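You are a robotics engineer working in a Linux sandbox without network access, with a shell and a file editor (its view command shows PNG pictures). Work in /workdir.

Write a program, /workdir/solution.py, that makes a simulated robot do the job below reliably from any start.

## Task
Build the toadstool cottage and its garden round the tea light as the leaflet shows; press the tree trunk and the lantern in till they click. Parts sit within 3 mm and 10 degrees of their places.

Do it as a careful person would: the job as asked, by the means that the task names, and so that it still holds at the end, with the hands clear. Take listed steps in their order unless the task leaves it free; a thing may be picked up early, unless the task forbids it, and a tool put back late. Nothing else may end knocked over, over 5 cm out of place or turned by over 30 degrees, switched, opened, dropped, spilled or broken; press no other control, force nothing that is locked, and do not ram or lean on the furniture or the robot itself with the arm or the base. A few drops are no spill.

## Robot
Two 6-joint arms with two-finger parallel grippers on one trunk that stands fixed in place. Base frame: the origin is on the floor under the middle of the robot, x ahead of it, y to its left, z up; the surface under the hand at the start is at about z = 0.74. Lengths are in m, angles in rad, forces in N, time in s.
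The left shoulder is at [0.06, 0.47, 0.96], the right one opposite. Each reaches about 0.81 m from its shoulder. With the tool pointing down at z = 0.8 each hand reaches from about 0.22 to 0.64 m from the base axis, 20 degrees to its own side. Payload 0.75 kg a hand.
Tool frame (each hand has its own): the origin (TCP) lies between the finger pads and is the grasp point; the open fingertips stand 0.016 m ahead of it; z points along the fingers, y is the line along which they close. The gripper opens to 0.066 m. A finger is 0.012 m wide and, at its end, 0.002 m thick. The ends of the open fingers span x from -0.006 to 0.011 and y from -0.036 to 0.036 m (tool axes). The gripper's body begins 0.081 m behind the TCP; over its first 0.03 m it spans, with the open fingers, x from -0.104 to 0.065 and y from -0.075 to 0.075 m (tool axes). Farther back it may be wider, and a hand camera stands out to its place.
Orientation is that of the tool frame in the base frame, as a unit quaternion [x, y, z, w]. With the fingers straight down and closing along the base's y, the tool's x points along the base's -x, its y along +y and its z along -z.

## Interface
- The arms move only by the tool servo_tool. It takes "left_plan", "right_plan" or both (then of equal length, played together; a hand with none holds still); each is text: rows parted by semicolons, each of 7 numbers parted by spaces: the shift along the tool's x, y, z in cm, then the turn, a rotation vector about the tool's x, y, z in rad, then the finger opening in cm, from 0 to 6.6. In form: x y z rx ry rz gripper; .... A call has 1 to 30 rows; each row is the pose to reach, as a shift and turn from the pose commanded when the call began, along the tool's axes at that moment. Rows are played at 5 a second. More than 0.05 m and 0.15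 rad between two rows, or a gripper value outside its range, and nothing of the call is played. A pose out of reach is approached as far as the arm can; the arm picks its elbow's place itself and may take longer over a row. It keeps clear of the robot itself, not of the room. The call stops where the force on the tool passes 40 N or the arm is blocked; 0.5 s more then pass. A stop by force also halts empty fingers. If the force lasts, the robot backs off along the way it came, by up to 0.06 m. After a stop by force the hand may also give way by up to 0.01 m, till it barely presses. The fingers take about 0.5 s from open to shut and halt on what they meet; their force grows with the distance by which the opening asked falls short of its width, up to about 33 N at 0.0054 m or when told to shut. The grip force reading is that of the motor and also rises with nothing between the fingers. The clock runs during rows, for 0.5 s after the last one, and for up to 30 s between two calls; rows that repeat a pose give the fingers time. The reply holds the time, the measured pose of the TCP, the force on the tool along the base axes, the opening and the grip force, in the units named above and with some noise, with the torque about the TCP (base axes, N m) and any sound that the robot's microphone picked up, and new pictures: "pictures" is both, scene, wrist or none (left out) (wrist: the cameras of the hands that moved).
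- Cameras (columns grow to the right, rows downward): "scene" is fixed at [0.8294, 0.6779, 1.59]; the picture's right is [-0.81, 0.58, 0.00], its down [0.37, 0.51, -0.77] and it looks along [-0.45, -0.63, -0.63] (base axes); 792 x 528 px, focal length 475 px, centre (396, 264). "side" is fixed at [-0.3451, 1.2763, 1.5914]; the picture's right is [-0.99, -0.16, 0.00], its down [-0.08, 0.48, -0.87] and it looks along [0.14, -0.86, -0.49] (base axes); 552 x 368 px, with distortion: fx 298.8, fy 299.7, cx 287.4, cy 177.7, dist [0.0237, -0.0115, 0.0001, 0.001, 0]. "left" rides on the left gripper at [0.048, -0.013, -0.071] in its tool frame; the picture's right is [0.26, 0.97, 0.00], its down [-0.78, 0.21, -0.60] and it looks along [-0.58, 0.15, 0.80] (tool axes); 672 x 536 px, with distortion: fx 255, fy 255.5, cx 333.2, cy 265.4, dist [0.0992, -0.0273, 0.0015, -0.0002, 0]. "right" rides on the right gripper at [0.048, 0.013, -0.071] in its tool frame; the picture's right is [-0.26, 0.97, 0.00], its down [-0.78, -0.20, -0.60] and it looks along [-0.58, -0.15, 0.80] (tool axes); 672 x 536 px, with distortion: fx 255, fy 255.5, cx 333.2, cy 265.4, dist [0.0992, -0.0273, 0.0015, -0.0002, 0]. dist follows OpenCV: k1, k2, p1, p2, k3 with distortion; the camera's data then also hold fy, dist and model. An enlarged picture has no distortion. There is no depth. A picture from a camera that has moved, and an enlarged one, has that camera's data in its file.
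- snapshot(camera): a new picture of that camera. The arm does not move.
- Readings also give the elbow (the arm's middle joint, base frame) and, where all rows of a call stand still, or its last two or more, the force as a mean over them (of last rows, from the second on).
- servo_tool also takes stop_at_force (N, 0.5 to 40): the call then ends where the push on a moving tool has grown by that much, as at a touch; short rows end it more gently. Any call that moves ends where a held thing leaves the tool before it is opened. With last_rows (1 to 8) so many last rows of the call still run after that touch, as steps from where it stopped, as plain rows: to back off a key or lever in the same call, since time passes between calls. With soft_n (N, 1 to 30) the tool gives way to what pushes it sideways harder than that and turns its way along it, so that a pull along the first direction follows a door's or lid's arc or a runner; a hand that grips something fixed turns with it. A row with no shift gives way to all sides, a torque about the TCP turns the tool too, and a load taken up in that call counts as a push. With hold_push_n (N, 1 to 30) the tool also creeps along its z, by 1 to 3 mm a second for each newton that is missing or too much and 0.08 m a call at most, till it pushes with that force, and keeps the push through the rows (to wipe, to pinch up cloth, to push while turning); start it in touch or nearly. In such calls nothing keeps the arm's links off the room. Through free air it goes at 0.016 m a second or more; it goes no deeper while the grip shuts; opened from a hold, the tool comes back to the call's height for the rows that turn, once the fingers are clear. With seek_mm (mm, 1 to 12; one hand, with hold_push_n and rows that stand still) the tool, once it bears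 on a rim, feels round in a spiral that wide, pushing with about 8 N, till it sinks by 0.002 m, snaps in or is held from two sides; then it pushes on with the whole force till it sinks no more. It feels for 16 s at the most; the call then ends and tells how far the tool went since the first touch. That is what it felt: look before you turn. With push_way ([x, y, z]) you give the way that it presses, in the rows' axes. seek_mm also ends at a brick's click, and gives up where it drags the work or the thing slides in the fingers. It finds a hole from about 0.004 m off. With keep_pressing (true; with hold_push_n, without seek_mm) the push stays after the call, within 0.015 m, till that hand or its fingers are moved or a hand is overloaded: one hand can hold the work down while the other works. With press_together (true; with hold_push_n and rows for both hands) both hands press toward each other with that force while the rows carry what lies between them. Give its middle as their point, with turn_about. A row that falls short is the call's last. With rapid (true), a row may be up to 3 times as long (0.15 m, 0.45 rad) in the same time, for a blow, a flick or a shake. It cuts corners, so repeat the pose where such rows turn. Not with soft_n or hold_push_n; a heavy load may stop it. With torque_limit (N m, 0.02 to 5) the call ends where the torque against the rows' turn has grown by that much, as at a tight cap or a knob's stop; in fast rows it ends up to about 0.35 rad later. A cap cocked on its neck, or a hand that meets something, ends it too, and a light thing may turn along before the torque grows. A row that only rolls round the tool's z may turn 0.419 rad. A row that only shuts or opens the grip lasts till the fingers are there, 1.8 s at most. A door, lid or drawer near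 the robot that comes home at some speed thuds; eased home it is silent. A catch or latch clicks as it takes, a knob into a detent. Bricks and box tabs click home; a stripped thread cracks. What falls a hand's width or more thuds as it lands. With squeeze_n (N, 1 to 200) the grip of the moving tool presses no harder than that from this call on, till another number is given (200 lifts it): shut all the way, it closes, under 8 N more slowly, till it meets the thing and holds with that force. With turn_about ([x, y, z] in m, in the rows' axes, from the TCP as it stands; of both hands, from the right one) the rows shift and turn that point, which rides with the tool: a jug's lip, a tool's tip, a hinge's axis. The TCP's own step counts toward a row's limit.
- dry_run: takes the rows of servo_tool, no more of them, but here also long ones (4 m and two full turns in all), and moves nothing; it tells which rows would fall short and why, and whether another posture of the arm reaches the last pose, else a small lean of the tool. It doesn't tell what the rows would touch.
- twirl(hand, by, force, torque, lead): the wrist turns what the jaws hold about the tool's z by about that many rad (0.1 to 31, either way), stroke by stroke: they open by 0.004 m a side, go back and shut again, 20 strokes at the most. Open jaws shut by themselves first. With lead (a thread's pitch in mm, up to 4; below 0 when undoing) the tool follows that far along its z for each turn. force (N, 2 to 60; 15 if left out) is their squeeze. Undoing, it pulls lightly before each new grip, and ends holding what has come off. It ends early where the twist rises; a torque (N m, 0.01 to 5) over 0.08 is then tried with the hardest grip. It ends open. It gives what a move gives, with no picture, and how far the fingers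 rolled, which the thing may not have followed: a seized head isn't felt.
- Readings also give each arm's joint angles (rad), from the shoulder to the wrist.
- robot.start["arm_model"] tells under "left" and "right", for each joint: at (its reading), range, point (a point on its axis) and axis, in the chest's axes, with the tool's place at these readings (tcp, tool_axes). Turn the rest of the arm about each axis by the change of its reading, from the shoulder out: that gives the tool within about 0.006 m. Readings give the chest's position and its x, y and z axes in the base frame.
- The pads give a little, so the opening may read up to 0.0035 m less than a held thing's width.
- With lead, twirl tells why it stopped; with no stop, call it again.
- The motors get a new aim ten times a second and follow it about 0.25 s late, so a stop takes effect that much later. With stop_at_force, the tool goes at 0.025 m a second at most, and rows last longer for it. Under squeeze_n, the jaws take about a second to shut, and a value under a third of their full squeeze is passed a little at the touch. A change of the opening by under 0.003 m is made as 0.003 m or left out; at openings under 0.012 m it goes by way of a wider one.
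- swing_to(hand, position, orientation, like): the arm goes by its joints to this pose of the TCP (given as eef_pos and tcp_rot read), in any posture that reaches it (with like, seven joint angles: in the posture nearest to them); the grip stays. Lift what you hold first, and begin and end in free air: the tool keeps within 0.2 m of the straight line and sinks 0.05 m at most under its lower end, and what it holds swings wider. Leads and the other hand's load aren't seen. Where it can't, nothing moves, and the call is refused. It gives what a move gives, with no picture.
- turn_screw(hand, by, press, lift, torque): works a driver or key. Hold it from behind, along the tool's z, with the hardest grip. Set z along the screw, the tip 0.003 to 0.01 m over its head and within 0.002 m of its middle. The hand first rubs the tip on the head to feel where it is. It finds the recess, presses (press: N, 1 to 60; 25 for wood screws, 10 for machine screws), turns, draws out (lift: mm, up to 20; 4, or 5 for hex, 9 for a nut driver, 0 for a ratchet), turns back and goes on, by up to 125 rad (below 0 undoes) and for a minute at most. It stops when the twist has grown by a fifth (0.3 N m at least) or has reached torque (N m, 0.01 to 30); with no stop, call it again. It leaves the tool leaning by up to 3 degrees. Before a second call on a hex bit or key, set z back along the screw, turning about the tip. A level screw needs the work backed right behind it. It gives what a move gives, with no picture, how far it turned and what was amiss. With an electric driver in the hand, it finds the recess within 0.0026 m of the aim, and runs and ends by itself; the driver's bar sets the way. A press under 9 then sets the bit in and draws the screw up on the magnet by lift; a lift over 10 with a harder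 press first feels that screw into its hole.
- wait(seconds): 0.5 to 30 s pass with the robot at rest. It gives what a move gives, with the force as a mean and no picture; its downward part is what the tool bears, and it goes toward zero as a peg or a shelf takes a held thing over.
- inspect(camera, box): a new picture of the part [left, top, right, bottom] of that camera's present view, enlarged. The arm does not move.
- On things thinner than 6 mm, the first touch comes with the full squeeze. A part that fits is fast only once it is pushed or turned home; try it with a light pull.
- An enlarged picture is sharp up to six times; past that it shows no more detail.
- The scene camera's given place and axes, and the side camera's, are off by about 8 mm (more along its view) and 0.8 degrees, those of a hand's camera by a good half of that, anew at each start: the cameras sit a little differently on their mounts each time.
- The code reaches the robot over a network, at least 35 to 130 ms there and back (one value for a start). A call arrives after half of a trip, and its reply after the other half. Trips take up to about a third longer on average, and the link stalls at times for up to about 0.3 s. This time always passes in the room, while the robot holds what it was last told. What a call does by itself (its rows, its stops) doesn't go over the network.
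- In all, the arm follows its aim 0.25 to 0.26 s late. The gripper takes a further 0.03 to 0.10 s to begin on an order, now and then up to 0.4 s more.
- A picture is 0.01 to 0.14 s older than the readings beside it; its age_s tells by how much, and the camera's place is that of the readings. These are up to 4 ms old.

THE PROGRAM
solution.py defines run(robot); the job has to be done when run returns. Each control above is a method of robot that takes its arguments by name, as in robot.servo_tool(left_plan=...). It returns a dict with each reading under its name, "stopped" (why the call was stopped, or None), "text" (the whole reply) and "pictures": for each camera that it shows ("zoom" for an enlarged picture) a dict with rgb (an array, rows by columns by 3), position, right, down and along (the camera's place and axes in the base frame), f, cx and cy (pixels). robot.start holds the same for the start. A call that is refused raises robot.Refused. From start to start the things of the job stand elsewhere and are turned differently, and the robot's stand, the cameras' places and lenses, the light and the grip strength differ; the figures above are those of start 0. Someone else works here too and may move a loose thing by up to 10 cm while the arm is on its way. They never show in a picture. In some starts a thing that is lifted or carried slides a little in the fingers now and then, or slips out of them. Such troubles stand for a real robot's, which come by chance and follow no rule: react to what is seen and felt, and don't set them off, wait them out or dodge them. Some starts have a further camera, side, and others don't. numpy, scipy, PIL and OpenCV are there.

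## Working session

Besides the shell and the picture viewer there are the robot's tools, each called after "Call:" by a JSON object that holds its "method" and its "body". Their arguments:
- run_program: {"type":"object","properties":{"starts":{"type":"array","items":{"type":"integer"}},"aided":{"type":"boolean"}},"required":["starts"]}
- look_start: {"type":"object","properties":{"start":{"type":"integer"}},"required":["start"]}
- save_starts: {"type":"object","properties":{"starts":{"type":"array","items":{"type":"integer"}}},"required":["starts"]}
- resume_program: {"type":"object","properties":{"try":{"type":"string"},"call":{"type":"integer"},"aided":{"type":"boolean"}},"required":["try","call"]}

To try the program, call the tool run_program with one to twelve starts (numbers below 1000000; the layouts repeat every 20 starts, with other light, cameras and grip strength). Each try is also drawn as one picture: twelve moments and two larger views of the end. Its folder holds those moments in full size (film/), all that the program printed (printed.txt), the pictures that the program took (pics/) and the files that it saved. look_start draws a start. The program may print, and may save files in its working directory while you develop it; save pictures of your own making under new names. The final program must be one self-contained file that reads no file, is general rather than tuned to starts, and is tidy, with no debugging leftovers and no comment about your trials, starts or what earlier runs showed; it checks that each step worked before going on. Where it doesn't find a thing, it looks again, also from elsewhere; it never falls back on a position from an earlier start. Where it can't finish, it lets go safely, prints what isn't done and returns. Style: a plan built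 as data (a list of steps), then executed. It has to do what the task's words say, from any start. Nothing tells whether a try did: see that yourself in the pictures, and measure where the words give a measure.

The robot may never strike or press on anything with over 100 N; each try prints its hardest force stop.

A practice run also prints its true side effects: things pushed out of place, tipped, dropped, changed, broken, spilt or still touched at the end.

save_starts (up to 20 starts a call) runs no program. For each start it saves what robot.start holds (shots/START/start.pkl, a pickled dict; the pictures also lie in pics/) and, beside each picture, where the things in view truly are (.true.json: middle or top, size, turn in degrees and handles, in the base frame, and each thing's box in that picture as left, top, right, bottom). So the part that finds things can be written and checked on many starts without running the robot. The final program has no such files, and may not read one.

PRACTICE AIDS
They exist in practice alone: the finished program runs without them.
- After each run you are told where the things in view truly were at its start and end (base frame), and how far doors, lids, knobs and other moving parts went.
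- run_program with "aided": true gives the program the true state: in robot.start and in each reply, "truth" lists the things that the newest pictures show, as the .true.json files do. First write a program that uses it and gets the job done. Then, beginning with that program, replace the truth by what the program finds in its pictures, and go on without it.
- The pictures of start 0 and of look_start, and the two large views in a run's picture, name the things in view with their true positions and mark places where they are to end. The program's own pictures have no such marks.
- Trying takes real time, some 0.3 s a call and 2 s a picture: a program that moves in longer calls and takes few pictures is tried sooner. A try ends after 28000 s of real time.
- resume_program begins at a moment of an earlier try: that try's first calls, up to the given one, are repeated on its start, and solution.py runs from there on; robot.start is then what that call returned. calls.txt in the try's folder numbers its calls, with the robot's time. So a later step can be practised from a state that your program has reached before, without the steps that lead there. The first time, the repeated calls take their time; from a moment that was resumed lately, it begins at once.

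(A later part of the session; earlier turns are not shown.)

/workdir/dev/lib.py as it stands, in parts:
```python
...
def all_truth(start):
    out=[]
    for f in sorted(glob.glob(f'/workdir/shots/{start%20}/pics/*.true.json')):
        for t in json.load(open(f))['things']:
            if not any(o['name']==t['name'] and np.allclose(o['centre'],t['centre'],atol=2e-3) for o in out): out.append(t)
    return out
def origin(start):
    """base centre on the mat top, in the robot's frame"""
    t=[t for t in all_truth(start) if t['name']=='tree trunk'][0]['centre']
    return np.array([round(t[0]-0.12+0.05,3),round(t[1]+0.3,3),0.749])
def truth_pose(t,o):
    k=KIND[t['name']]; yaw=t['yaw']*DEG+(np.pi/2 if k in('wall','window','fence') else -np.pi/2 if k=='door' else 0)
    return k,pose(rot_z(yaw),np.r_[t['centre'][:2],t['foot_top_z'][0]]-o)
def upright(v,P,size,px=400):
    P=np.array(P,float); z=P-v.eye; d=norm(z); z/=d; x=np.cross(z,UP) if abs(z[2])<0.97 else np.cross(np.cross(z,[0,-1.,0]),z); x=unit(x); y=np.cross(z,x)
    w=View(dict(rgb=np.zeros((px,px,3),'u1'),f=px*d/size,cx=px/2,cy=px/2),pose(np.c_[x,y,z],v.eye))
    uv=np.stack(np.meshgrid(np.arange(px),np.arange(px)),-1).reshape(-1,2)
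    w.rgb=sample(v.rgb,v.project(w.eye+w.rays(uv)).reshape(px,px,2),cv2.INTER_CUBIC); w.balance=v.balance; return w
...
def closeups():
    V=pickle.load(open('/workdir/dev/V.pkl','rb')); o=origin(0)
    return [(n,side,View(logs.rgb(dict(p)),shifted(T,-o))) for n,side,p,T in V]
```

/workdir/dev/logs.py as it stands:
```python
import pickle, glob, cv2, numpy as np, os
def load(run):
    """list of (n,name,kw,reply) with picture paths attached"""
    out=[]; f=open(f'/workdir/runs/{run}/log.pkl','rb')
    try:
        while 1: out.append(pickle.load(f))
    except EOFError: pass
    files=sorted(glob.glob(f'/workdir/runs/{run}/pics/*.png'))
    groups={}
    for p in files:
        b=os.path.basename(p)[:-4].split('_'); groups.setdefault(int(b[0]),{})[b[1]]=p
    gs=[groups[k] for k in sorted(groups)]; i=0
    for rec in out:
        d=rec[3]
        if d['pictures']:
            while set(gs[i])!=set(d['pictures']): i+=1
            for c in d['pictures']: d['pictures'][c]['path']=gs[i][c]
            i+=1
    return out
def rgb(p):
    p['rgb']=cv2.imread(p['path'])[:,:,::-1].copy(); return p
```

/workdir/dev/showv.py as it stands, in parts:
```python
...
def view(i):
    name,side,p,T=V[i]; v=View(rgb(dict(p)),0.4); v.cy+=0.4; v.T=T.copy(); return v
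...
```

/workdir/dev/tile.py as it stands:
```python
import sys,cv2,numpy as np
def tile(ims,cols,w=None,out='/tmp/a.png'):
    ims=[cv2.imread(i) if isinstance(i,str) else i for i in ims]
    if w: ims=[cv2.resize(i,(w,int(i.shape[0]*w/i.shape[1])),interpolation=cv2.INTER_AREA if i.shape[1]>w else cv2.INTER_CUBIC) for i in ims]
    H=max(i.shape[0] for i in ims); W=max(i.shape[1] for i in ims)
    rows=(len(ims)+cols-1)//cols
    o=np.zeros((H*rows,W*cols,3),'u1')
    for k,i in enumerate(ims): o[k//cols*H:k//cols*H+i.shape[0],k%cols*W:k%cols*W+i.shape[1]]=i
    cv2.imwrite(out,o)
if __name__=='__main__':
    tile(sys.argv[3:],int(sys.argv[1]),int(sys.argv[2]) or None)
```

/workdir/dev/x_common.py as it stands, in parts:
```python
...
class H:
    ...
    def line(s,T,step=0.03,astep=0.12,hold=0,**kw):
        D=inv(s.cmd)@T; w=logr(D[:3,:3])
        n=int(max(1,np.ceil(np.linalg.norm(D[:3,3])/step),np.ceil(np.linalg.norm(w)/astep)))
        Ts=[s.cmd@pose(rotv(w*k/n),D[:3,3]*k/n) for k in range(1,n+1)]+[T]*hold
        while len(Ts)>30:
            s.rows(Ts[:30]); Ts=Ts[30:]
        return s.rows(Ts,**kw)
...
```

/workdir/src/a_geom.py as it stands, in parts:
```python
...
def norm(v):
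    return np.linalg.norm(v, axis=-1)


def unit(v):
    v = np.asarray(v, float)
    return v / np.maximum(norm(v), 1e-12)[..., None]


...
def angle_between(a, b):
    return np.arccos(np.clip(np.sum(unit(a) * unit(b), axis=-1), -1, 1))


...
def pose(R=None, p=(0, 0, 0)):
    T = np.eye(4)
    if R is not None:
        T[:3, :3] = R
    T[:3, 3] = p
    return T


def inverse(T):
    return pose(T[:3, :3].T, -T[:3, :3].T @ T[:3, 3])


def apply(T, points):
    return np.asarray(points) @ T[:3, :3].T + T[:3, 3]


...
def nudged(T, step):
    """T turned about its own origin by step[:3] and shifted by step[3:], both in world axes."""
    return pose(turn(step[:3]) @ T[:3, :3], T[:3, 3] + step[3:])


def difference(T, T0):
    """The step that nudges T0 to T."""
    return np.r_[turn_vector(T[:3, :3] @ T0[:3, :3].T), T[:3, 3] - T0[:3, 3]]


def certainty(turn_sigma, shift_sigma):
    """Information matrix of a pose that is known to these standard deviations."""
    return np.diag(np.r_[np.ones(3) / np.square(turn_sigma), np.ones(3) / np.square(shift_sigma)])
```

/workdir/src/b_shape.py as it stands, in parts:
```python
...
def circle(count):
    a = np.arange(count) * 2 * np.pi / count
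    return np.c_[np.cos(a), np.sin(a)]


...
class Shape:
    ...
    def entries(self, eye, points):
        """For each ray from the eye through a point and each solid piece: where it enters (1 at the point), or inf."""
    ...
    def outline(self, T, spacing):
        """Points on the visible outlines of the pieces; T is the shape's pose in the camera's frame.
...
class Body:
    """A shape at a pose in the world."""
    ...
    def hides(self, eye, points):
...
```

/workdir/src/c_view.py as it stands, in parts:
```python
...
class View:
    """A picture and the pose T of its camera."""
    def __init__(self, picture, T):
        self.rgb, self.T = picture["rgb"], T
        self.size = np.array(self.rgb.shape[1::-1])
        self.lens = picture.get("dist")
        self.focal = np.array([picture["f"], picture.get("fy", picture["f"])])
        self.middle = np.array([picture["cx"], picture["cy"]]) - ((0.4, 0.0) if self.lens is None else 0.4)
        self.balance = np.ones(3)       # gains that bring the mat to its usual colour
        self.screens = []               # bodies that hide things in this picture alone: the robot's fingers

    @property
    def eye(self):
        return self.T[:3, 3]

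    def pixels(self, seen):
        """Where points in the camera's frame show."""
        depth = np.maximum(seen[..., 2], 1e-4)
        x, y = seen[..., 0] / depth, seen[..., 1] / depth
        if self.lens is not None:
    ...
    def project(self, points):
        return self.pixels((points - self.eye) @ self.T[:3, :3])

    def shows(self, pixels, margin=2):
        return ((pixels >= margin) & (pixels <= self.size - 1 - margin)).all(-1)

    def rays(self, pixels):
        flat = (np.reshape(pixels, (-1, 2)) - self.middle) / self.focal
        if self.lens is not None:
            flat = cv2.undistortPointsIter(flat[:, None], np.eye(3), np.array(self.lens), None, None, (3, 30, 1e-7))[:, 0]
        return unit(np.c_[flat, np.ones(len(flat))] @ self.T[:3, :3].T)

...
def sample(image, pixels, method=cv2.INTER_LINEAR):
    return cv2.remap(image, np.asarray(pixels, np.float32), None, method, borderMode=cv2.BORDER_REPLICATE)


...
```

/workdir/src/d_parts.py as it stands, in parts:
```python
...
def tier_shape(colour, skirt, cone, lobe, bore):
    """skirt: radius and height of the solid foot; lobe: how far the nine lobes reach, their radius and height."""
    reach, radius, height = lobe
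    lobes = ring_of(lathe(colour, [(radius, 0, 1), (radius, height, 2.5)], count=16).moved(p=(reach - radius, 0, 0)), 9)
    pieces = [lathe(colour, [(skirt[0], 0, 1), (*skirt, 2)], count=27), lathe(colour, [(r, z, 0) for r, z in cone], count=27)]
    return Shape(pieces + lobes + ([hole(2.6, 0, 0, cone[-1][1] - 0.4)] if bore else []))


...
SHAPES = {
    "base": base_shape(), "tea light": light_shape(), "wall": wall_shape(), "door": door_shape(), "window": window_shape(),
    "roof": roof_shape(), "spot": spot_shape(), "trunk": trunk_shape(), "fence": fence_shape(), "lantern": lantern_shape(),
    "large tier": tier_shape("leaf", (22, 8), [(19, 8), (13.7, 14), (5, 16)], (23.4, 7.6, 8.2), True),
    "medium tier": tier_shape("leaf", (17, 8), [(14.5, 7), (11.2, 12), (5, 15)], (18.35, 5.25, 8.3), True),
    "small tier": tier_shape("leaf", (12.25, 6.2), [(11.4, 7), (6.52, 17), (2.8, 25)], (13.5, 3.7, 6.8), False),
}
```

```bash
cd /workdir/dev && cat > colstats.py <<'E'
from lib import *
S=pickle.load(open('shots.pkl','rb')); REF=np.array([138,145,155.]); data={}
def gather(v,B,gain,tag):
    for b in B:
        c=v.project(b.centre)
        if not v.shows(c,10): continue
        r=b.shape.radius*v.focal[0]/norm(b.centre-v.eye)*1.6; st=max(1,int(r/25))
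        xs=np.arange(max(c[0]-r,0),min(c[0]+r,v.size[0]-1),st).astype(int); ys=np.arange(max(c[1]-r,0),min(c[1]+r,v.size[1]-1),st).astype(int)
        uv=np.stack(np.meshgrid(xs,ys),-1); P=v.eye+v.rays(uv.reshape(-1,2))*0.2; back=inverse(b.T)
        e=b.shape.entries(apply(back,v.eye),apply(back,P)); hit=np.isfinite(e.min(1)); col=b.shape.colours[b.shape.solids[e.argmin(1)]]
        X=v.eye+(P-v.eye)*np.where(hit,e.min(1),1)[:,None]
        for o in B:
            if o is not b: hit&=~o.hides(v.eye,X)
        px=v.rgb[uv[...,1],uv[...,0]].reshape(-1,3)*gain
        for name in set(col[hit]):
            m=cv2.erode((hit&(col==name)).reshape(uv.shape[:2]).astype('u1'),np.ones((5,5) if st==1 else (3,3))).ravel()>0
            p=px[m]
            if len(p)>3 and (tag=='close' or np.percentile(p.sum(1),10)>110 or name in('bark','brown','leaf') and np.percentile(p.max(1)-p.min(1),10)>8): data.setdefault((name,b.kind),[]).append(p[np.random.permutation(len(p))[:150]])
def bodies(s):
    o=origin(s); B=[]
    for t in all_truth(s):
        k,T=truth_pose(t,o); b=Body(SHAPES[k],T); b.kind=k
        if t['tilt']<3: B.append(b)
    b=Body(SHAPES['base'],pose()); b.kind='base'; return B+[b]
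for (s,cam),(T,col) in S.items():
    d=pickle.load(open(f'/workdir/shots/{s}/start.pkl','rb')); v=View(d['pictures'][cam],T); gain=REF/col; gather(v,bodies(s),gain,'far')
    o=origin(s)
    P=np.c_[np.random.uniform(-0.22,0.15,3000),np.random.uniform(-0.42,0.42,3000),np.zeros(3000)]; uv=v.project(P); ok=v.shows(uv); px=v.rgb[uv[ok,1].astype(int),uv[ok,0].astype(int)]*gain; P=P[ok]
    mat=(abs(P[:,0]+0.05)<0.155)&(abs(P[:,1])<0.335)&(px.sum(1)>250); tab=((abs(P[:,0]+0.05)>0.17)|(abs(P[:,1])>0.35))&(px.sum(1)>450)
    data.setdefault(('mat',''),[]).append(px[mat][:150]); data.setdefault(('table',''),[]).append(px[tab][:150])
B=bodies(0)
for n,side,v in closeups(): gather(v,B,REF/S[0,side][1],'close')
data={k:np.vstack(v) for k,v in data.items()}; pickle.dump(data,open('col.pkl','wb'))
def feat(p):
    l=np.log(p+12.0); return np.c_[l.mean(1),l[:,0]-l[:,1],l[:,1]-l[:,2]]
im=np.full((700,1500,3),255,'u1')
for k,p in sorted(data.items()):
    f=feat(p); print('%-22s'%(k,),len(p),*[np.percentile(f[:,i],[3,25,50,75,97]) for i in range(3)])
    for q,c in list(zip(f,p))[::max(1,len(p)//1500)]:
        c=tuple(int(min(x,225)) for x in c[::-1]); cv2.circle(im,(int(350+q[1]*330),int(430-q[2]*330)),1,c,-1); cv2.circle(im,(int(800+(q[0]-3)*250),int(430-(q[2]+q[1])*330)),1,c,-1)
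cv2.imwrite('/tmp/a.png',im)
E
python colstats.py
```

```text
(np.str_('bark'), 'base') 4 [4.05 4.05 4.06 4.07 4.07] [0.03 0.03 0.03 0.03 0.03] [0.04 0.04 0.04 0.04 0.05]
(np.str_('bark'), 'trunk') 594 [3.92 4.2  4.32 4.4  4.54] [-0.01  0.3   0.32  0.33  0.36] [0.01 0.19 0.22 0.23 0.27]
(np.str_('blue'), 'window') 8923 [3.95 4.57 4.99 5.23 5.3 ] [-0.34 -0.3  -0.28 -0.13  0.12] [-0.3  -0.24 -0.23 -0.08  0.6 ]
(np.str_('brown'), 'door') 4544 [3.7  4.14 4.43 4.78 4.88] [0.04 0.27 0.3  0.31 0.34] [0.03 0.18 0.21 0.22 0.39]
(np.str_('brown'), 'roof') 803 [3.95 4.2  4.32 4.5  4.75] [-0.01  0.22  0.35  0.39  0.45] [-0.06  0.09  0.19  0.22  0.25]
(np.str_('cream'), 'wall') 4050 [3.95 4.61 4.94 5.19 5.55] [-0.01  0.04  0.06  0.08  0.1 ] [-0.02  0.08  0.1   0.13  0.17]
(np.str_('flame'), 'tea light') 422 [4.06 4.71 4.86 4.96 5.05] [0.   0.25 0.27 0.27 0.29] [-0.01  0.5   0.61  0.67  0.72]
(np.str_('lawn'), 'base') 4303 [3.89 4.88 5.08 5.13 5.21] [-0.3  -0.28 -0.28 -0.25  0.05] [-0.01  0.38  0.42  0.43  0.45]
(np.str_('leaf'), 'large tier') 4656 [4.08 4.56 4.64 4.71 4.79] [-0.57 -0.54 -0.52 -0.5   0.03] [0.15 0.28 0.3  0.31 0.33]
(np.str_('leaf'), 'medium tier') 3974 [3.9  4.58 4.75 4.83 5.03] [-0.55 -0.51 -0.5  -0.44  0.03] [-0.05  0.33  0.36  0.38  0.41]
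(np.str_('leaf'), 'small tier') 4448 [3.97 4.62 4.77 4.83 4.97] [-0.48 -0.46 -0.44 -0.42  0.02] [-0.01  0.38  0.41  0.42  0.45]
('mat', '')            6000 [4.7  4.99 5.06 5.12 5.25] [-0.28 -0.05 -0.04 -0.03  0.27] [-0.08 -0.06 -0.06 -0.03  0.43]
(np.str_('red'), 'roof') 3900 [4.   4.63 4.74 4.8  4.88] [0.08 0.83 0.85 0.86 0.89] [0.02 0.04 0.05 0.07 0.09]
(np.str_('stone'), 'base') 1471 [3.92 4.01 5.04 5.23 5.37] [-0.02  0.01  0.02  0.03  0.05] [-0.03  0.03  0.05  0.05  0.08]
('table', '')          6000 [5.18 5.28 5.33 5.38 5.47] [0.01 0.03 0.04 0.05 0.06] [0.11 0.13 0.14 0.15 0.17]
(np.str_('white'), 'fence') 3428 [3.96 5.   5.12 5.23 5.5 ] [-0.02  0.    0.02  0.03  0.08] [-0.02 -0.01 -0.    0.01  0.07]
(np.str_('white'), 'spot') 11828 [3.98 5.2  5.51 5.55 5.62] [-0.04 -0.02 -0.01 -0.    0.03] [-0.03 -0.02 -0.01  0.01  0.06]
(np.str_('white'), 'tea light') 4067 [4.05 4.85 5.47 5.52 5.58] [-0.04 -0.01 -0.    0.    0.04] [-0.02 -0.    0.01  0.02  0.07]
(np.str_('wood'), 'fence') 35 [3.93 4.5  4.81 4.9  4.98] [0.06 0.19 0.22 0.24 0.27] [-0.01  0.25  0.26  0.29  0.34]
(np.str_('wood'), 'spot') 1078 [3.98 4.14 4.24 4.35 5.04] [-0.04  0.08  0.1   0.11  0.15] [-0.06  0.17  0.19  0.21  0.32]
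```

View /tmp/a.png

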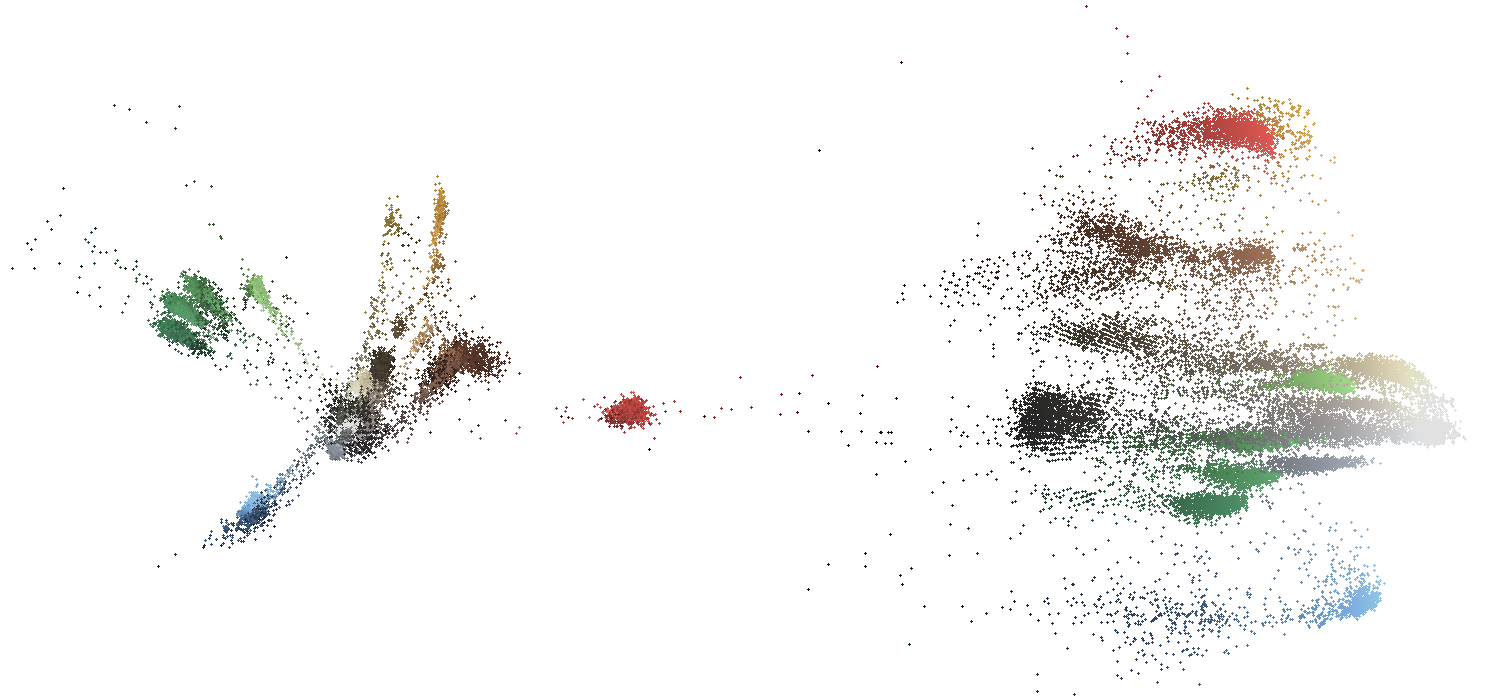

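```bash
cd /workdir && python - <<'E'
import re
s=open('src/d_parts.py').read()
s=s.replace('"bark"','"brown"').replace('tier_shape("leaf", (22','tier_shape("dark green", (22').replace('tier_shape("leaf", (17','tier_shape("green", (17').replace('tier_shape("leaf", (12','tier_shape("light green", (12')
open('src/d_parts.py','w').write(s)
E
cat > src/e_fit.py <<'E'

# ---------------------------------------------------------------- colours

MAT_COLOUR = np.array([138.0, 145.0, 155.0])
# least and most log brightness, log(red / green), log(green / blue), spread of these two
PAINTS = {
    "mat": (4.3, 5.5, -0.04, -0.055, 0.022), "table": (4.8, 5.55, 0.04, 0.14, 0.022),
    "white": (4.65, 5.8, -0.003, -0.003, 0.02), "stone": (4.5, 5.5, 0.02, 0.05, 0.02),
    "cream": (4.2, 5.8, 0.06, 0.095, 0.025), "dark": (0.0, 4.25, 0.0, 0.0, 0.06),
    "lawn": (4.3, 5.4, -0.28, 0.42, 0.05), "blue": (3.9, 5.5, -0.29, -0.24, 0.06),
    "dark green": (3.7, 5.0, -0.53, 0.30, 0.07), "green": (3.7, 5.1, -0.50, 0.37, 0.07),
    "light green": (3.7, 5.1, -0.45, 0.42, 0.07), "red": (3.9, 5.1, 0.85, 0.05, 0.12),
    "brown": (3.3, 4.95, 0.32, 0.21, 0.06), "flame": (4.3, 5.3, 0.27, 0.63, 0.09),
    "yellow": (4.2, 5.3, 0.13, 0.60, 0.09), "wood": (3.9, 5.4, 0.16, 0.22, 0.06), "rack": (4.2, 5.4, 0.26, 0.26, 0.05),
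}


def tones(colours):
    logs = np.log(np.maximum(colours, 0) + np.float32(12))
    return logs.mean(-1), logs[..., 0] - logs[..., 1], logs[..., 1] - logs[..., 2]


def likeness(tone, paint):
    """From 0 to 1: how well these tones go with the paint."""
    light, warm, green = tone
    least, most, warm0, green0, spread = paint
    variance = spread ** 2 + (1.6 * np.exp(-light)) ** 2
    outside = np.maximum(np.maximum(least - light, light - most), 0) / 0.1
    return 1 / (1 + (((warm - warm0) ** 2 + (green - green0) ** 2) / variance / 3 + outside ** 2) ** 2)


# ---------------------------------------------------------------- fitting shapes to pictures

@dataclass
class Edges:
    """The outline points of a body that a view can show, and the edges found near them."""
    points: np.ndarray
    outward: np.ndarray
    offset: np.ndarray      # of the edge from the point, along outward
    quality: np.ndarray     # from 0 to 1
    pixel: np.ndarray       # the size of a pixel there
    owner: np.ndarray

    @property
    def support(self):
        return self.quality / (1 + (self.offset / np.hypot(0.35 * MM, 0.7 * self.pixel)) ** 4)


def find_edges(view, body, reach, others=(), spacing=5):
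    seen = inverse(view.T) @ body.T
    if apply(seen, body.shape.centre)[2] < 0.02:
        return None
    points, outward, owner, _, _ = body.shape.outline(seen, spacing / view.focal[0])
    points, outward = apply(body.T, points), outward @ body.T[:3, :3].T
    clear = view.shows(view.project(points), 6) & ((points - view.eye) @ view.T[:3, 2] > 0.02)
    for other in [*others, *view.screens]:
        if other is not body and clear.any():
            clear[clear] = ~other.hides(view.eye, points[clear])
    if clear.sum() < 4:
        return None
    points, outward, owner = points[clear], outward[clear], owner[clear]
    pixels = view.project(points)
    along = unit(view.project(points + np.cross(outward, unit(points - view.eye)) * MM) - pixels)
    across = np.c_[along[:, 1], -along[:, 0]]
    gain = np.sum(across * (view.project(points + outward * MM) - pixels), 1) / MM
    across, gain = across * np.sign(gain)[:, None], np.maximum(np.abs(gain), 1)
    span = max(reach * np.median(gain), 2.5)
    step = max(span / 12, 0.7)
    places = np.arange(-int(span / step) - 6, int(span / step) + 7) * step
    lines = pixels[:, None] + across[:, None] * places[:, None]
    image = view.blurred(step)
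    profile = sum(sample(image, lines + along[:, None] * k * max(step, 1.5)) for k in (-1, 0, 1)) / 3 * view.balance
    tone = tones(profile)
    colours = body.shape.colours[owner]
    member = likeness(tone, np.array([PAINTS[c] for c in colours]).T[..., None])
    count = len(places) - 10
    inner = sum(member[:, k:k + count] for k in (1, 2, 3)) / 3
    outer = sum(member[:, k:k + count] for k in (7, 8, 9)) / 3
    change = (profile[:, 6:-4] - profile[:, 4:-6])
    change = norm(change - 0.5 * change.mean(2, keepdims=True))
    contrast = change / (np.exp(tone[0][:, 5:-5]) + 40)
    peak = (change[:, 1:-1] > change[:, :-2]) & (change[:, 1:-1] >= change[:, 2:])
    quality = (np.minimum(1.6 * inner, 1) * (1 - 0.7 * outer) * contrast / (contrast + 0.012))[:, 1:-1] * peak
    rank = quality * (contrast[:, 1:-1] + 0.02) ** 0.3 / (1 + (places[6:-6] / span) ** 2)
    i, k = np.arange(len(points)), rank.argmax(1)
    a, b, c = change[i, k], change[i, k + 1], change[i, k + 2]
    offset = places[k + 6] + step * np.clip(0.5 * (a - c) / np.minimum(a - 2 * b + c, -1e-6), -1, 1)
    middle = len(places) // 2
    in_view = (colours == "dark") | (likeness([t[:, middle - 3] for t in tone], PAINTS["dark"]) < 0.5) | (quality[i, k] > 0.3)
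    return Edges(*(v[in_view] for v in (points, outward, offset / gain, quality[i, k], 1 / gain, owner)))


def edge_equations(edges, origin, reach):
    """Information and gradient for a step of the body about the origin."""
    noise = np.hypot(0.1 * MM, 0.35 * edges.pixel)
    weight = 0.2 * edges.quality / noise ** 2 / (1 + edges.offset ** 2 / (4 * noise ** 2 + (0.4 * reach) ** 2)) ** 2
    J = np.c_[np.cross(edges.points - origin, edges.outward), edges.outward]
    return J.T @ (J * weight[:, None]), J.T @ (weight * edges.offset)


@dataclass
class Fit:
    T: np.ndarray
    information: np.ndarray
    score: float            # the share of the outline that the pictures confirm
    count: int              # the number of outline points in view


def fit_body(shape, T, views, prior, reaches=(4, 2, 1, 0.6), others=(), expected=None, spacing=5):
    """Moves the shape from T till its outlines match the views; prior holds it to the expected pose."""
    expected = T if expected is None else expected
    information, found = prior, []
    for reach in np.multiply(reaches, MM):
        body = Body(shape, T)
        found = [e for e in (find_edges(view, body, reach, others, spacing) for view in views) if e is not None]
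        for shrink in (1.5, 1, 0.6):
            information, gradient = prior.copy(), prior @ difference(expected, T)
            for edges in found:
                more, pull = edge_equations(edges, T[:3, 3], reach * shrink)
                information, gradient = information + more, gradient + pull
            step = np.linalg.solve(information, gradient)
            for edges in found:
                edges.offset = edges.offset - np.sum((np.cross(step[:3], edges.points - T[:3, 3]) + step[3:]) * edges.outward, 1)
            T = nudged(T, step)
    count = sum(len(edges.points) for edges in found)
    return Fit(T, information, sum(edges.support.sum() for edges in found) / (count + 3), count)
E
python - <<'E'
s=open('/workdir/src/c_view.py').read()
s=s.replace('''        self.screens = []               # bodies that hide things in this picture alone: the robot's fingers
''','''        self.screens = []               # bodies that hide things in this picture alone: the robot's fingers
        self.blurs = {}

    def blurred(self, step):
        """The picture, smooth enough to be sampled every so many pixels."""
        level = int(np.clip(np.round(np.log2(step / 0.7)), 0, 3))
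        if level not in self.blurs:
            self.blurs[level] = cv2.GaussianBlur(self.rgb.astype(np.float32), (0, 0), (0.6, 0.9, 1.6, 3.0)[level])
        return self.blurs[level]
''')
open('/workdir/src/c_view.py','w').write(s)
E
cd dev && cat > t_fit.py <<'E'
from lib import *
S=pickle.load(open('shots.pkl','rb'))
C=closeups(); o=origin(0); B=[]
for t in all_truth(0):
    k,T=truth_pose(t,o); b=Body(SHAPES[k],T); b.kind=k; B.append(b)
b=Body(SHAPES['base'],pose()); b.kind='base'; B.append(b)
rng=np.random.default_rng(0); ims=[]
for n,side,v in C: v.balance=MAT_COLOUR/S[0,side][1]
for b in B:
    vs=[v for n,side,v in C if v.shows(v.project(b.centre),100) and norm(b.centre-v.eye)<0.25]
    if not vs: continue
    oth=[x for x in B if x is not b]
    ref=fit_body(b.shape,b.T,vs,certainty(0.3,0.01),others=oth)
    print('%-12s'%b.kind,len(vs),'score %.2f'%ref.score,ref.count,difference(ref.T,b.T)*np.r_[[57.3]*3,[1e3]*3])
    for v in vs[:4]:
        t=time.time(); errs=[];sc=[]
        for k in range(4):
            T0=nudged(ref.T,np.r_[rng.normal(0,0.05,3),rng.normal(0,0.0015,3)])
            f=fit_body(b.shape,T0,[v],certainty(0.3,0.01),(5,3,2,1,0.6),others=oth); d=difference(f.T,ref.T); d[3:]=apply(f.T,b.shape.centre)-apply(ref.T,b.shape.centre); errs.append(np.r_[angle_between(f.T[:3,2],ref.T[:3,2])*57.3,d[3:]@v.T[:3,:3]*1e3]); sc.append(f.score)
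        print('       ',np.mean(errs,0),np.std(errs,0),np.array(sc),'%.3fs'%((time.time()-t)/4))
E
python t_fit.py
```

```text
tea light    4 score 0.66 704 [-0.05  0.1   1.47 -0.01 -0.05 -0.  ]
        [ 0.76  0.06 -0.23  1.31] [0.03 0.01 0.02 0.04] [0.68 0.68 0.69 0.68] 0.019s
        [ 0.23  0.   -0.31  1.06] [0.02 0.   0.01 0.05] [0.67 0.67 0.66 0.66] 0.019s
        [ 0.12 -0.07 -0.09  0.24] [0.01 0.   0.   0.  ] [0.63 0.63 0.63 0.64] 0.020s
        [ 0.37 -0.09 -0.22  1.36] [0.03 0.   0.01 0.01] [0.57 0.57 0.57 0.57] 0.020s
wall         4 score 0.63 2014 [ 0.01  0.06 -0.34 -0.08 -0.04  0.02]
        [ 0.98 -0.88  1.13 -0.37] [1.62 0.94 0.02 0.74] [0.61 0.61 0.51 0.61] 0.038s
        [ 0.11  0.11  0.16 -0.36] [0.   0.   0.   0.01] [0.53 0.53 0.53 0.53] 0.043s
        [ 0.06 -0.02 -0.01 -0.05] [0. 0. 0. 0.] [0.75 0.75 0.75 0.75] 0.041s
        [ 0.08  0.07  0.04 -0.11] [0. 0. 0. 0.] [0.58 0.57 0.58 0.58] 0.044s
door         4 score 0.72 675 [ 0.08  0.03  0.29 -0.01 -0.04  0.04]
        [ 0.56 -0.01 -0.19  0.78] [0.05 0.   0.   0.03] [0.83 0.81 0.82 0.82] 0.018s
        [ 0.4   0.06 -0.22  1.06] [0.03 0.   0.01 0.02] [0.75 0.75 0.74 0.75] 0.019s
        [1.47 0.13 0.14 0.53] [0.59 0.06 0.08 0.39] [0.55 0.55 0.55 0.56] 0.018s
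        [ 0.14 -0.04 -0.04  0.34] [0.   0.   0.   0.01] [0.84 0.85 0.84 0.84] 0.017s
window       4 score 0.82 987 [-0.04  0.64 -0.17 -0.07  0.05  0.08]
        [ 1.27 -0.11  0.16 -0.62] [0.   0.   0.   0.01] [0.83 0.83 0.83 0.83] 0.024s
        [ 0.31  0.02 -0.02  0.18] [0.05 0.   0.   0.01] [0.82 0.82 0.82 0.82] 0.025s
        [ 0.72 -0.08 -0.41  1.02] [0.   0.   0.   0.01] [0.84 0.84 0.84 0.84] 0.023s
        [ 0.89  0.14 -0.73  2.68] [0.59 0.15 0.59 2.14] [0.52 0.57 0.75 0.75] 0.016s
window       5 score 0.70 1118 [-0.05 -0.03 -0.5   0.04 -0.04  0.09]
        [ 2.03 -0.72 -1.13  2.35] [0.03 0.02 0.05 0.13] [0.75 0.75 0.75 0.75] 0.013s
        [10.96  0.81 -0.81  8.12] [5.87 0.33 0.14 3.67] [0.61 0.53 0.55 0.54] 0.020s
        [ 0.53  0.29 -0.88  2.38] [0.01 0.   0.   0.02] [0.67 0.67 0.67 0.67] 0.019s
        [ 5.38 -0.7  -3.29 12.76] [ 7.24  1.28  5.48 21.19] [0.82 0.82 0.82 0.25] 0.022s
roof         4 score 0.67 904 [-0.04  0.04 -0.41  0.04 -0.04  0.02]
        [ 0.2   0.04 -0.13 -0.03] [0. 0. 0. 0.] [0.72 0.72 0.72 0.72] 0.020s
        [ 0.14  0.01  0.13 -0.19] [0.01 0.   0.   0.01] [0.62 0.62 0.62 0.63] 0.019s
        [1.14 0.2  0.22 0.54] [1.72 0.31 0.19 1.21] [0.48 0.6  0.61 0.61] 0.019s
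        [ 0.13 -0.06 -0.11  0.09] [0.01 0.01 0.   0.  ] [0.72 0.72 0.72 0.72] 0.020s
spot         4 score 0.72 401 [ 0.16 -0.02  3.03  0.04  0.    0.01]
        [ 0.29  0.04 -0.02 -0.05] [0.05 0.01 0.04 0.14] [0.66 0.67 0.66 0.67] 0.013s
        [ 4.96 -0.01 -0.38  1.82] [0.04 0.01 0.02 0.04] [0.71 0.71 0.72 0.72] 0.013s
        [ 0.31  0.06  0.13 -0.16] [0.01 0.   0.   0.01] [0.71 0.72 0.71 0.72] 0.013s
        [ 2.98  0.06 -0.15 -0.33] [0.72 0.12 0.07 0.  ] [0.84 0.84 0.84 0.84] 0.017s
spot         4 score 0.69 280 [-0.08  0.08  1.81 -0.   -0.03  0.08]
        [ 3.11  0.18 -0.43  1.03] [0.09 0.01 0.01 0.02] [0.69 0.68 0.7  0.69] 0.013s
        [ 4.66  0.56 -0.72  1.83] [0.03 0.   0.01 0.01] [0.65 0.65 0.65 0.65] 0.014s
        [ 4.35  0.08 -0.49  1.75] [0.01 0.   0.04 0.12] [0.73 0.71 0.72 0.73] 0.014s
        [ 6.33 -0.56 -0.45  0.99] [8.1  0.66 1.14 0.97] [0.7  0.69 0.14 0.69] 0.011s
large tier   4 score 0.36 824 [-0.43  0.5  -0.06  0.1   0.01  0.6 ]
        [ 1.32  0.66 -1.39  4.39] [0.02 0.02 0.03 0.11] [0.5 0.5 0.5 0.5] 0.029s
        [ 0.46  0.35 -0.12  0.73] [0.01 0.   0.03 0.09] [0.52 0.53 0.52 0.52] 0.031s
        [8.22 1.83 3.   0.83] [2.87 2.56 1.93 1.92] [0.02 0.02 0.03 0.03] 0.034s
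        [ 0.6   0.04 -0.14  0.51] [0.02 0.   0.   0.01] [0.55 0.55 0.54 0.55] 0.035s
medium tier  4 score 0.45 708 [ 0.55 -0.79 -0.    0.51 -0.24  0.59]
        [ 0.21  0.18 -0.48  1.47] [0.02 0.02 0.03 0.11] [0.56 0.56 0.56 0.56] 0.027s
        [ 4.19  0.53 -0.32  2.53] [5.7  0.18 0.44 0.45] [0.39 0.39 0.4  0.35] 0.028s
        [7.84 0.85 0.04 2.41] [6.95 0.46 0.52 0.39] [0.37 0.43 0.44 0.37] 0.028s
        [ 5.9   1.32 -0.75  4.15] [5.4  0.98 0.15 1.74] [0.45 0.36 0.45 0.35] 0.027s
small tier   4 score 0.59 632 [-0.16  0.75 -0.14 -0.17 -0.03  0.27]
        [ 7.31  0.15 -1.03  3.51] [2.43 0.06 0.2  0.97] [0.64 0.63 0.63 0.53] 0.023s
        [ 3.02 -0.16 -1.09  3.82] [0.72 0.01 0.04 0.2 ] [0.57 0.56 0.57 0.56] 0.023s
        [ 5.96 -0.04 -1.18  4.36] [0.26 0.01 0.02 0.06] [0.6  0.6  0.6  0.59] 0.023s
        [ 5.04 -0.17 -0.05 -0.56] [2.9  0.85 0.29 0.11] [0.72 0.72 0.65 0.71] 0.030s
fence        4 score 0.41 990 [ 0.06 -0.21  0.12  0.09 -0.01 -0.04]
        [ 5.31  1.16  3.62 -7.31] [ 4.01  1.84  7.24 19.25] [0.14 0.25 0.33 0.26] 0.021s
        [ 0.81  0.16 -0.24  1.55] [0.03 0.   0.01 0.05] [0.5 0.5 0.5 0.5] 0.021s
        [ 1.26  0.13 -0.28  1.32] [0.56 0.36 0.35 2.16] [0.37 0.4  0.4  0.4 ] 0.025s
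        [ 1.19  0.01 -0.06 -0.09] [0.04 0.01 0.02 0.07] [0.42 0.42 0.42 0.42] 0.027s
trunk        4 score 0.61 540 [-0.18  0.11  4.11 -0.05 -0.21 -0.1 ]
        [ 3.65 -1.37 -1.19  4.6 ] [1.61 3.19 0.96 3.97] [0.6  0.6  0.6  0.09] 0.017s
        [ 4.35  0.37 -0.89 -1.67] [2.   0.56 0.58 0.56] [0.31 0.32 0.5  0.49] 0.012s
        [ 3.    0.33 -0.29  1.75] [0.25 0.03 0.08 0.29] [0.61 0.59 0.6  0.59] 0.015s
        [ 2.99  0.28 -0.66  2.59] [1.74 0.11 0.15 0.65] [0.66 0.66 0.65 0.67] 0.017s
base         4 score 0.70 1156 [-0.08 -0.1  -0.05 -0.04 -0.05  0.09]
        [ 0.11 -0.11  0.09 -0.45] [0.   0.   0.   0.01] [0.71 0.71 0.71 0.71] 0.026s
        [ 0.52  0.58 -0.39  3.44] [0.78 0.86 0.86 6.46] [0.69 0.69 0.69 0.3 ] 0.027s
        [ 0.05 -0.01 -0.04 -0.03] [0. 0. 0. 0.] [0.66 0.66 0.66 0.66] 0.028s
        [ 0.01  0.04  0.08 -0.18] [0.   0.   0.   0.01] [0.7  0.7  0.71 0.7 ] 0.027s
```

```bash
cd /workdir/dev && cat >> lib.py <<'E'
def show_edges(v,b,others=(),reach=1e-3,px=380,size=None,label=None):
    w=upright(v,b.centre,size or b.shape.radius*2.1,px); im=w.rgb[:,:,::-1].copy(); e=find_edges(v,b,reach,others)
    if e is not None:
        for p,q,s,ql in zip(w.project(e.points),w.project(e.points+e.outward*e.offset[:,None]),e.support,e.quality):
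            cv2.circle(im,tuple(np.int32(p*8)),9,(0,255,0) if s>0.5 else (0,200,255) if s>0.25 else (0,0,255) if ql>0.25 else (255,0,255),-1,cv2.LINE_AA,3)
            if ql>0.25: cv2.line(im,tuple(np.int32(p*8)),tuple(np.int32(q*8)),(255,255,0),1,cv2.LINE_AA,3)
    if label is not None: cv2.putText(im,str(label),(5,20),0,0.6,(0,0,255),2)
    return im
E
cat > /tmp/t.py <<'E'
import sys; sys.path.insert(0,'/workdir/dev')
exec(open('/workdir/dev/t_fit.py').read().split('for b in B:\n    vs')[0])
for b in B:
    if b.kind not in('tea light','large tier','small tier','fence'): continue
    vs=[v for n,side,v in C if v.shows(v.project(b.centre),100) and norm(b.centre-v.eye)<0.25]
    if not vs: continue
    oth=[x for x in B if x is not b]
    b.T=fit_body(b.shape,b.T,vs,certainty(0.3,0.01),others=oth).T
    for v in vs[:4]: ims.append(show_edges(v,b,oth))
tile(ims,4)
E
python /tmp/t.py
```

```text
(no output)
```

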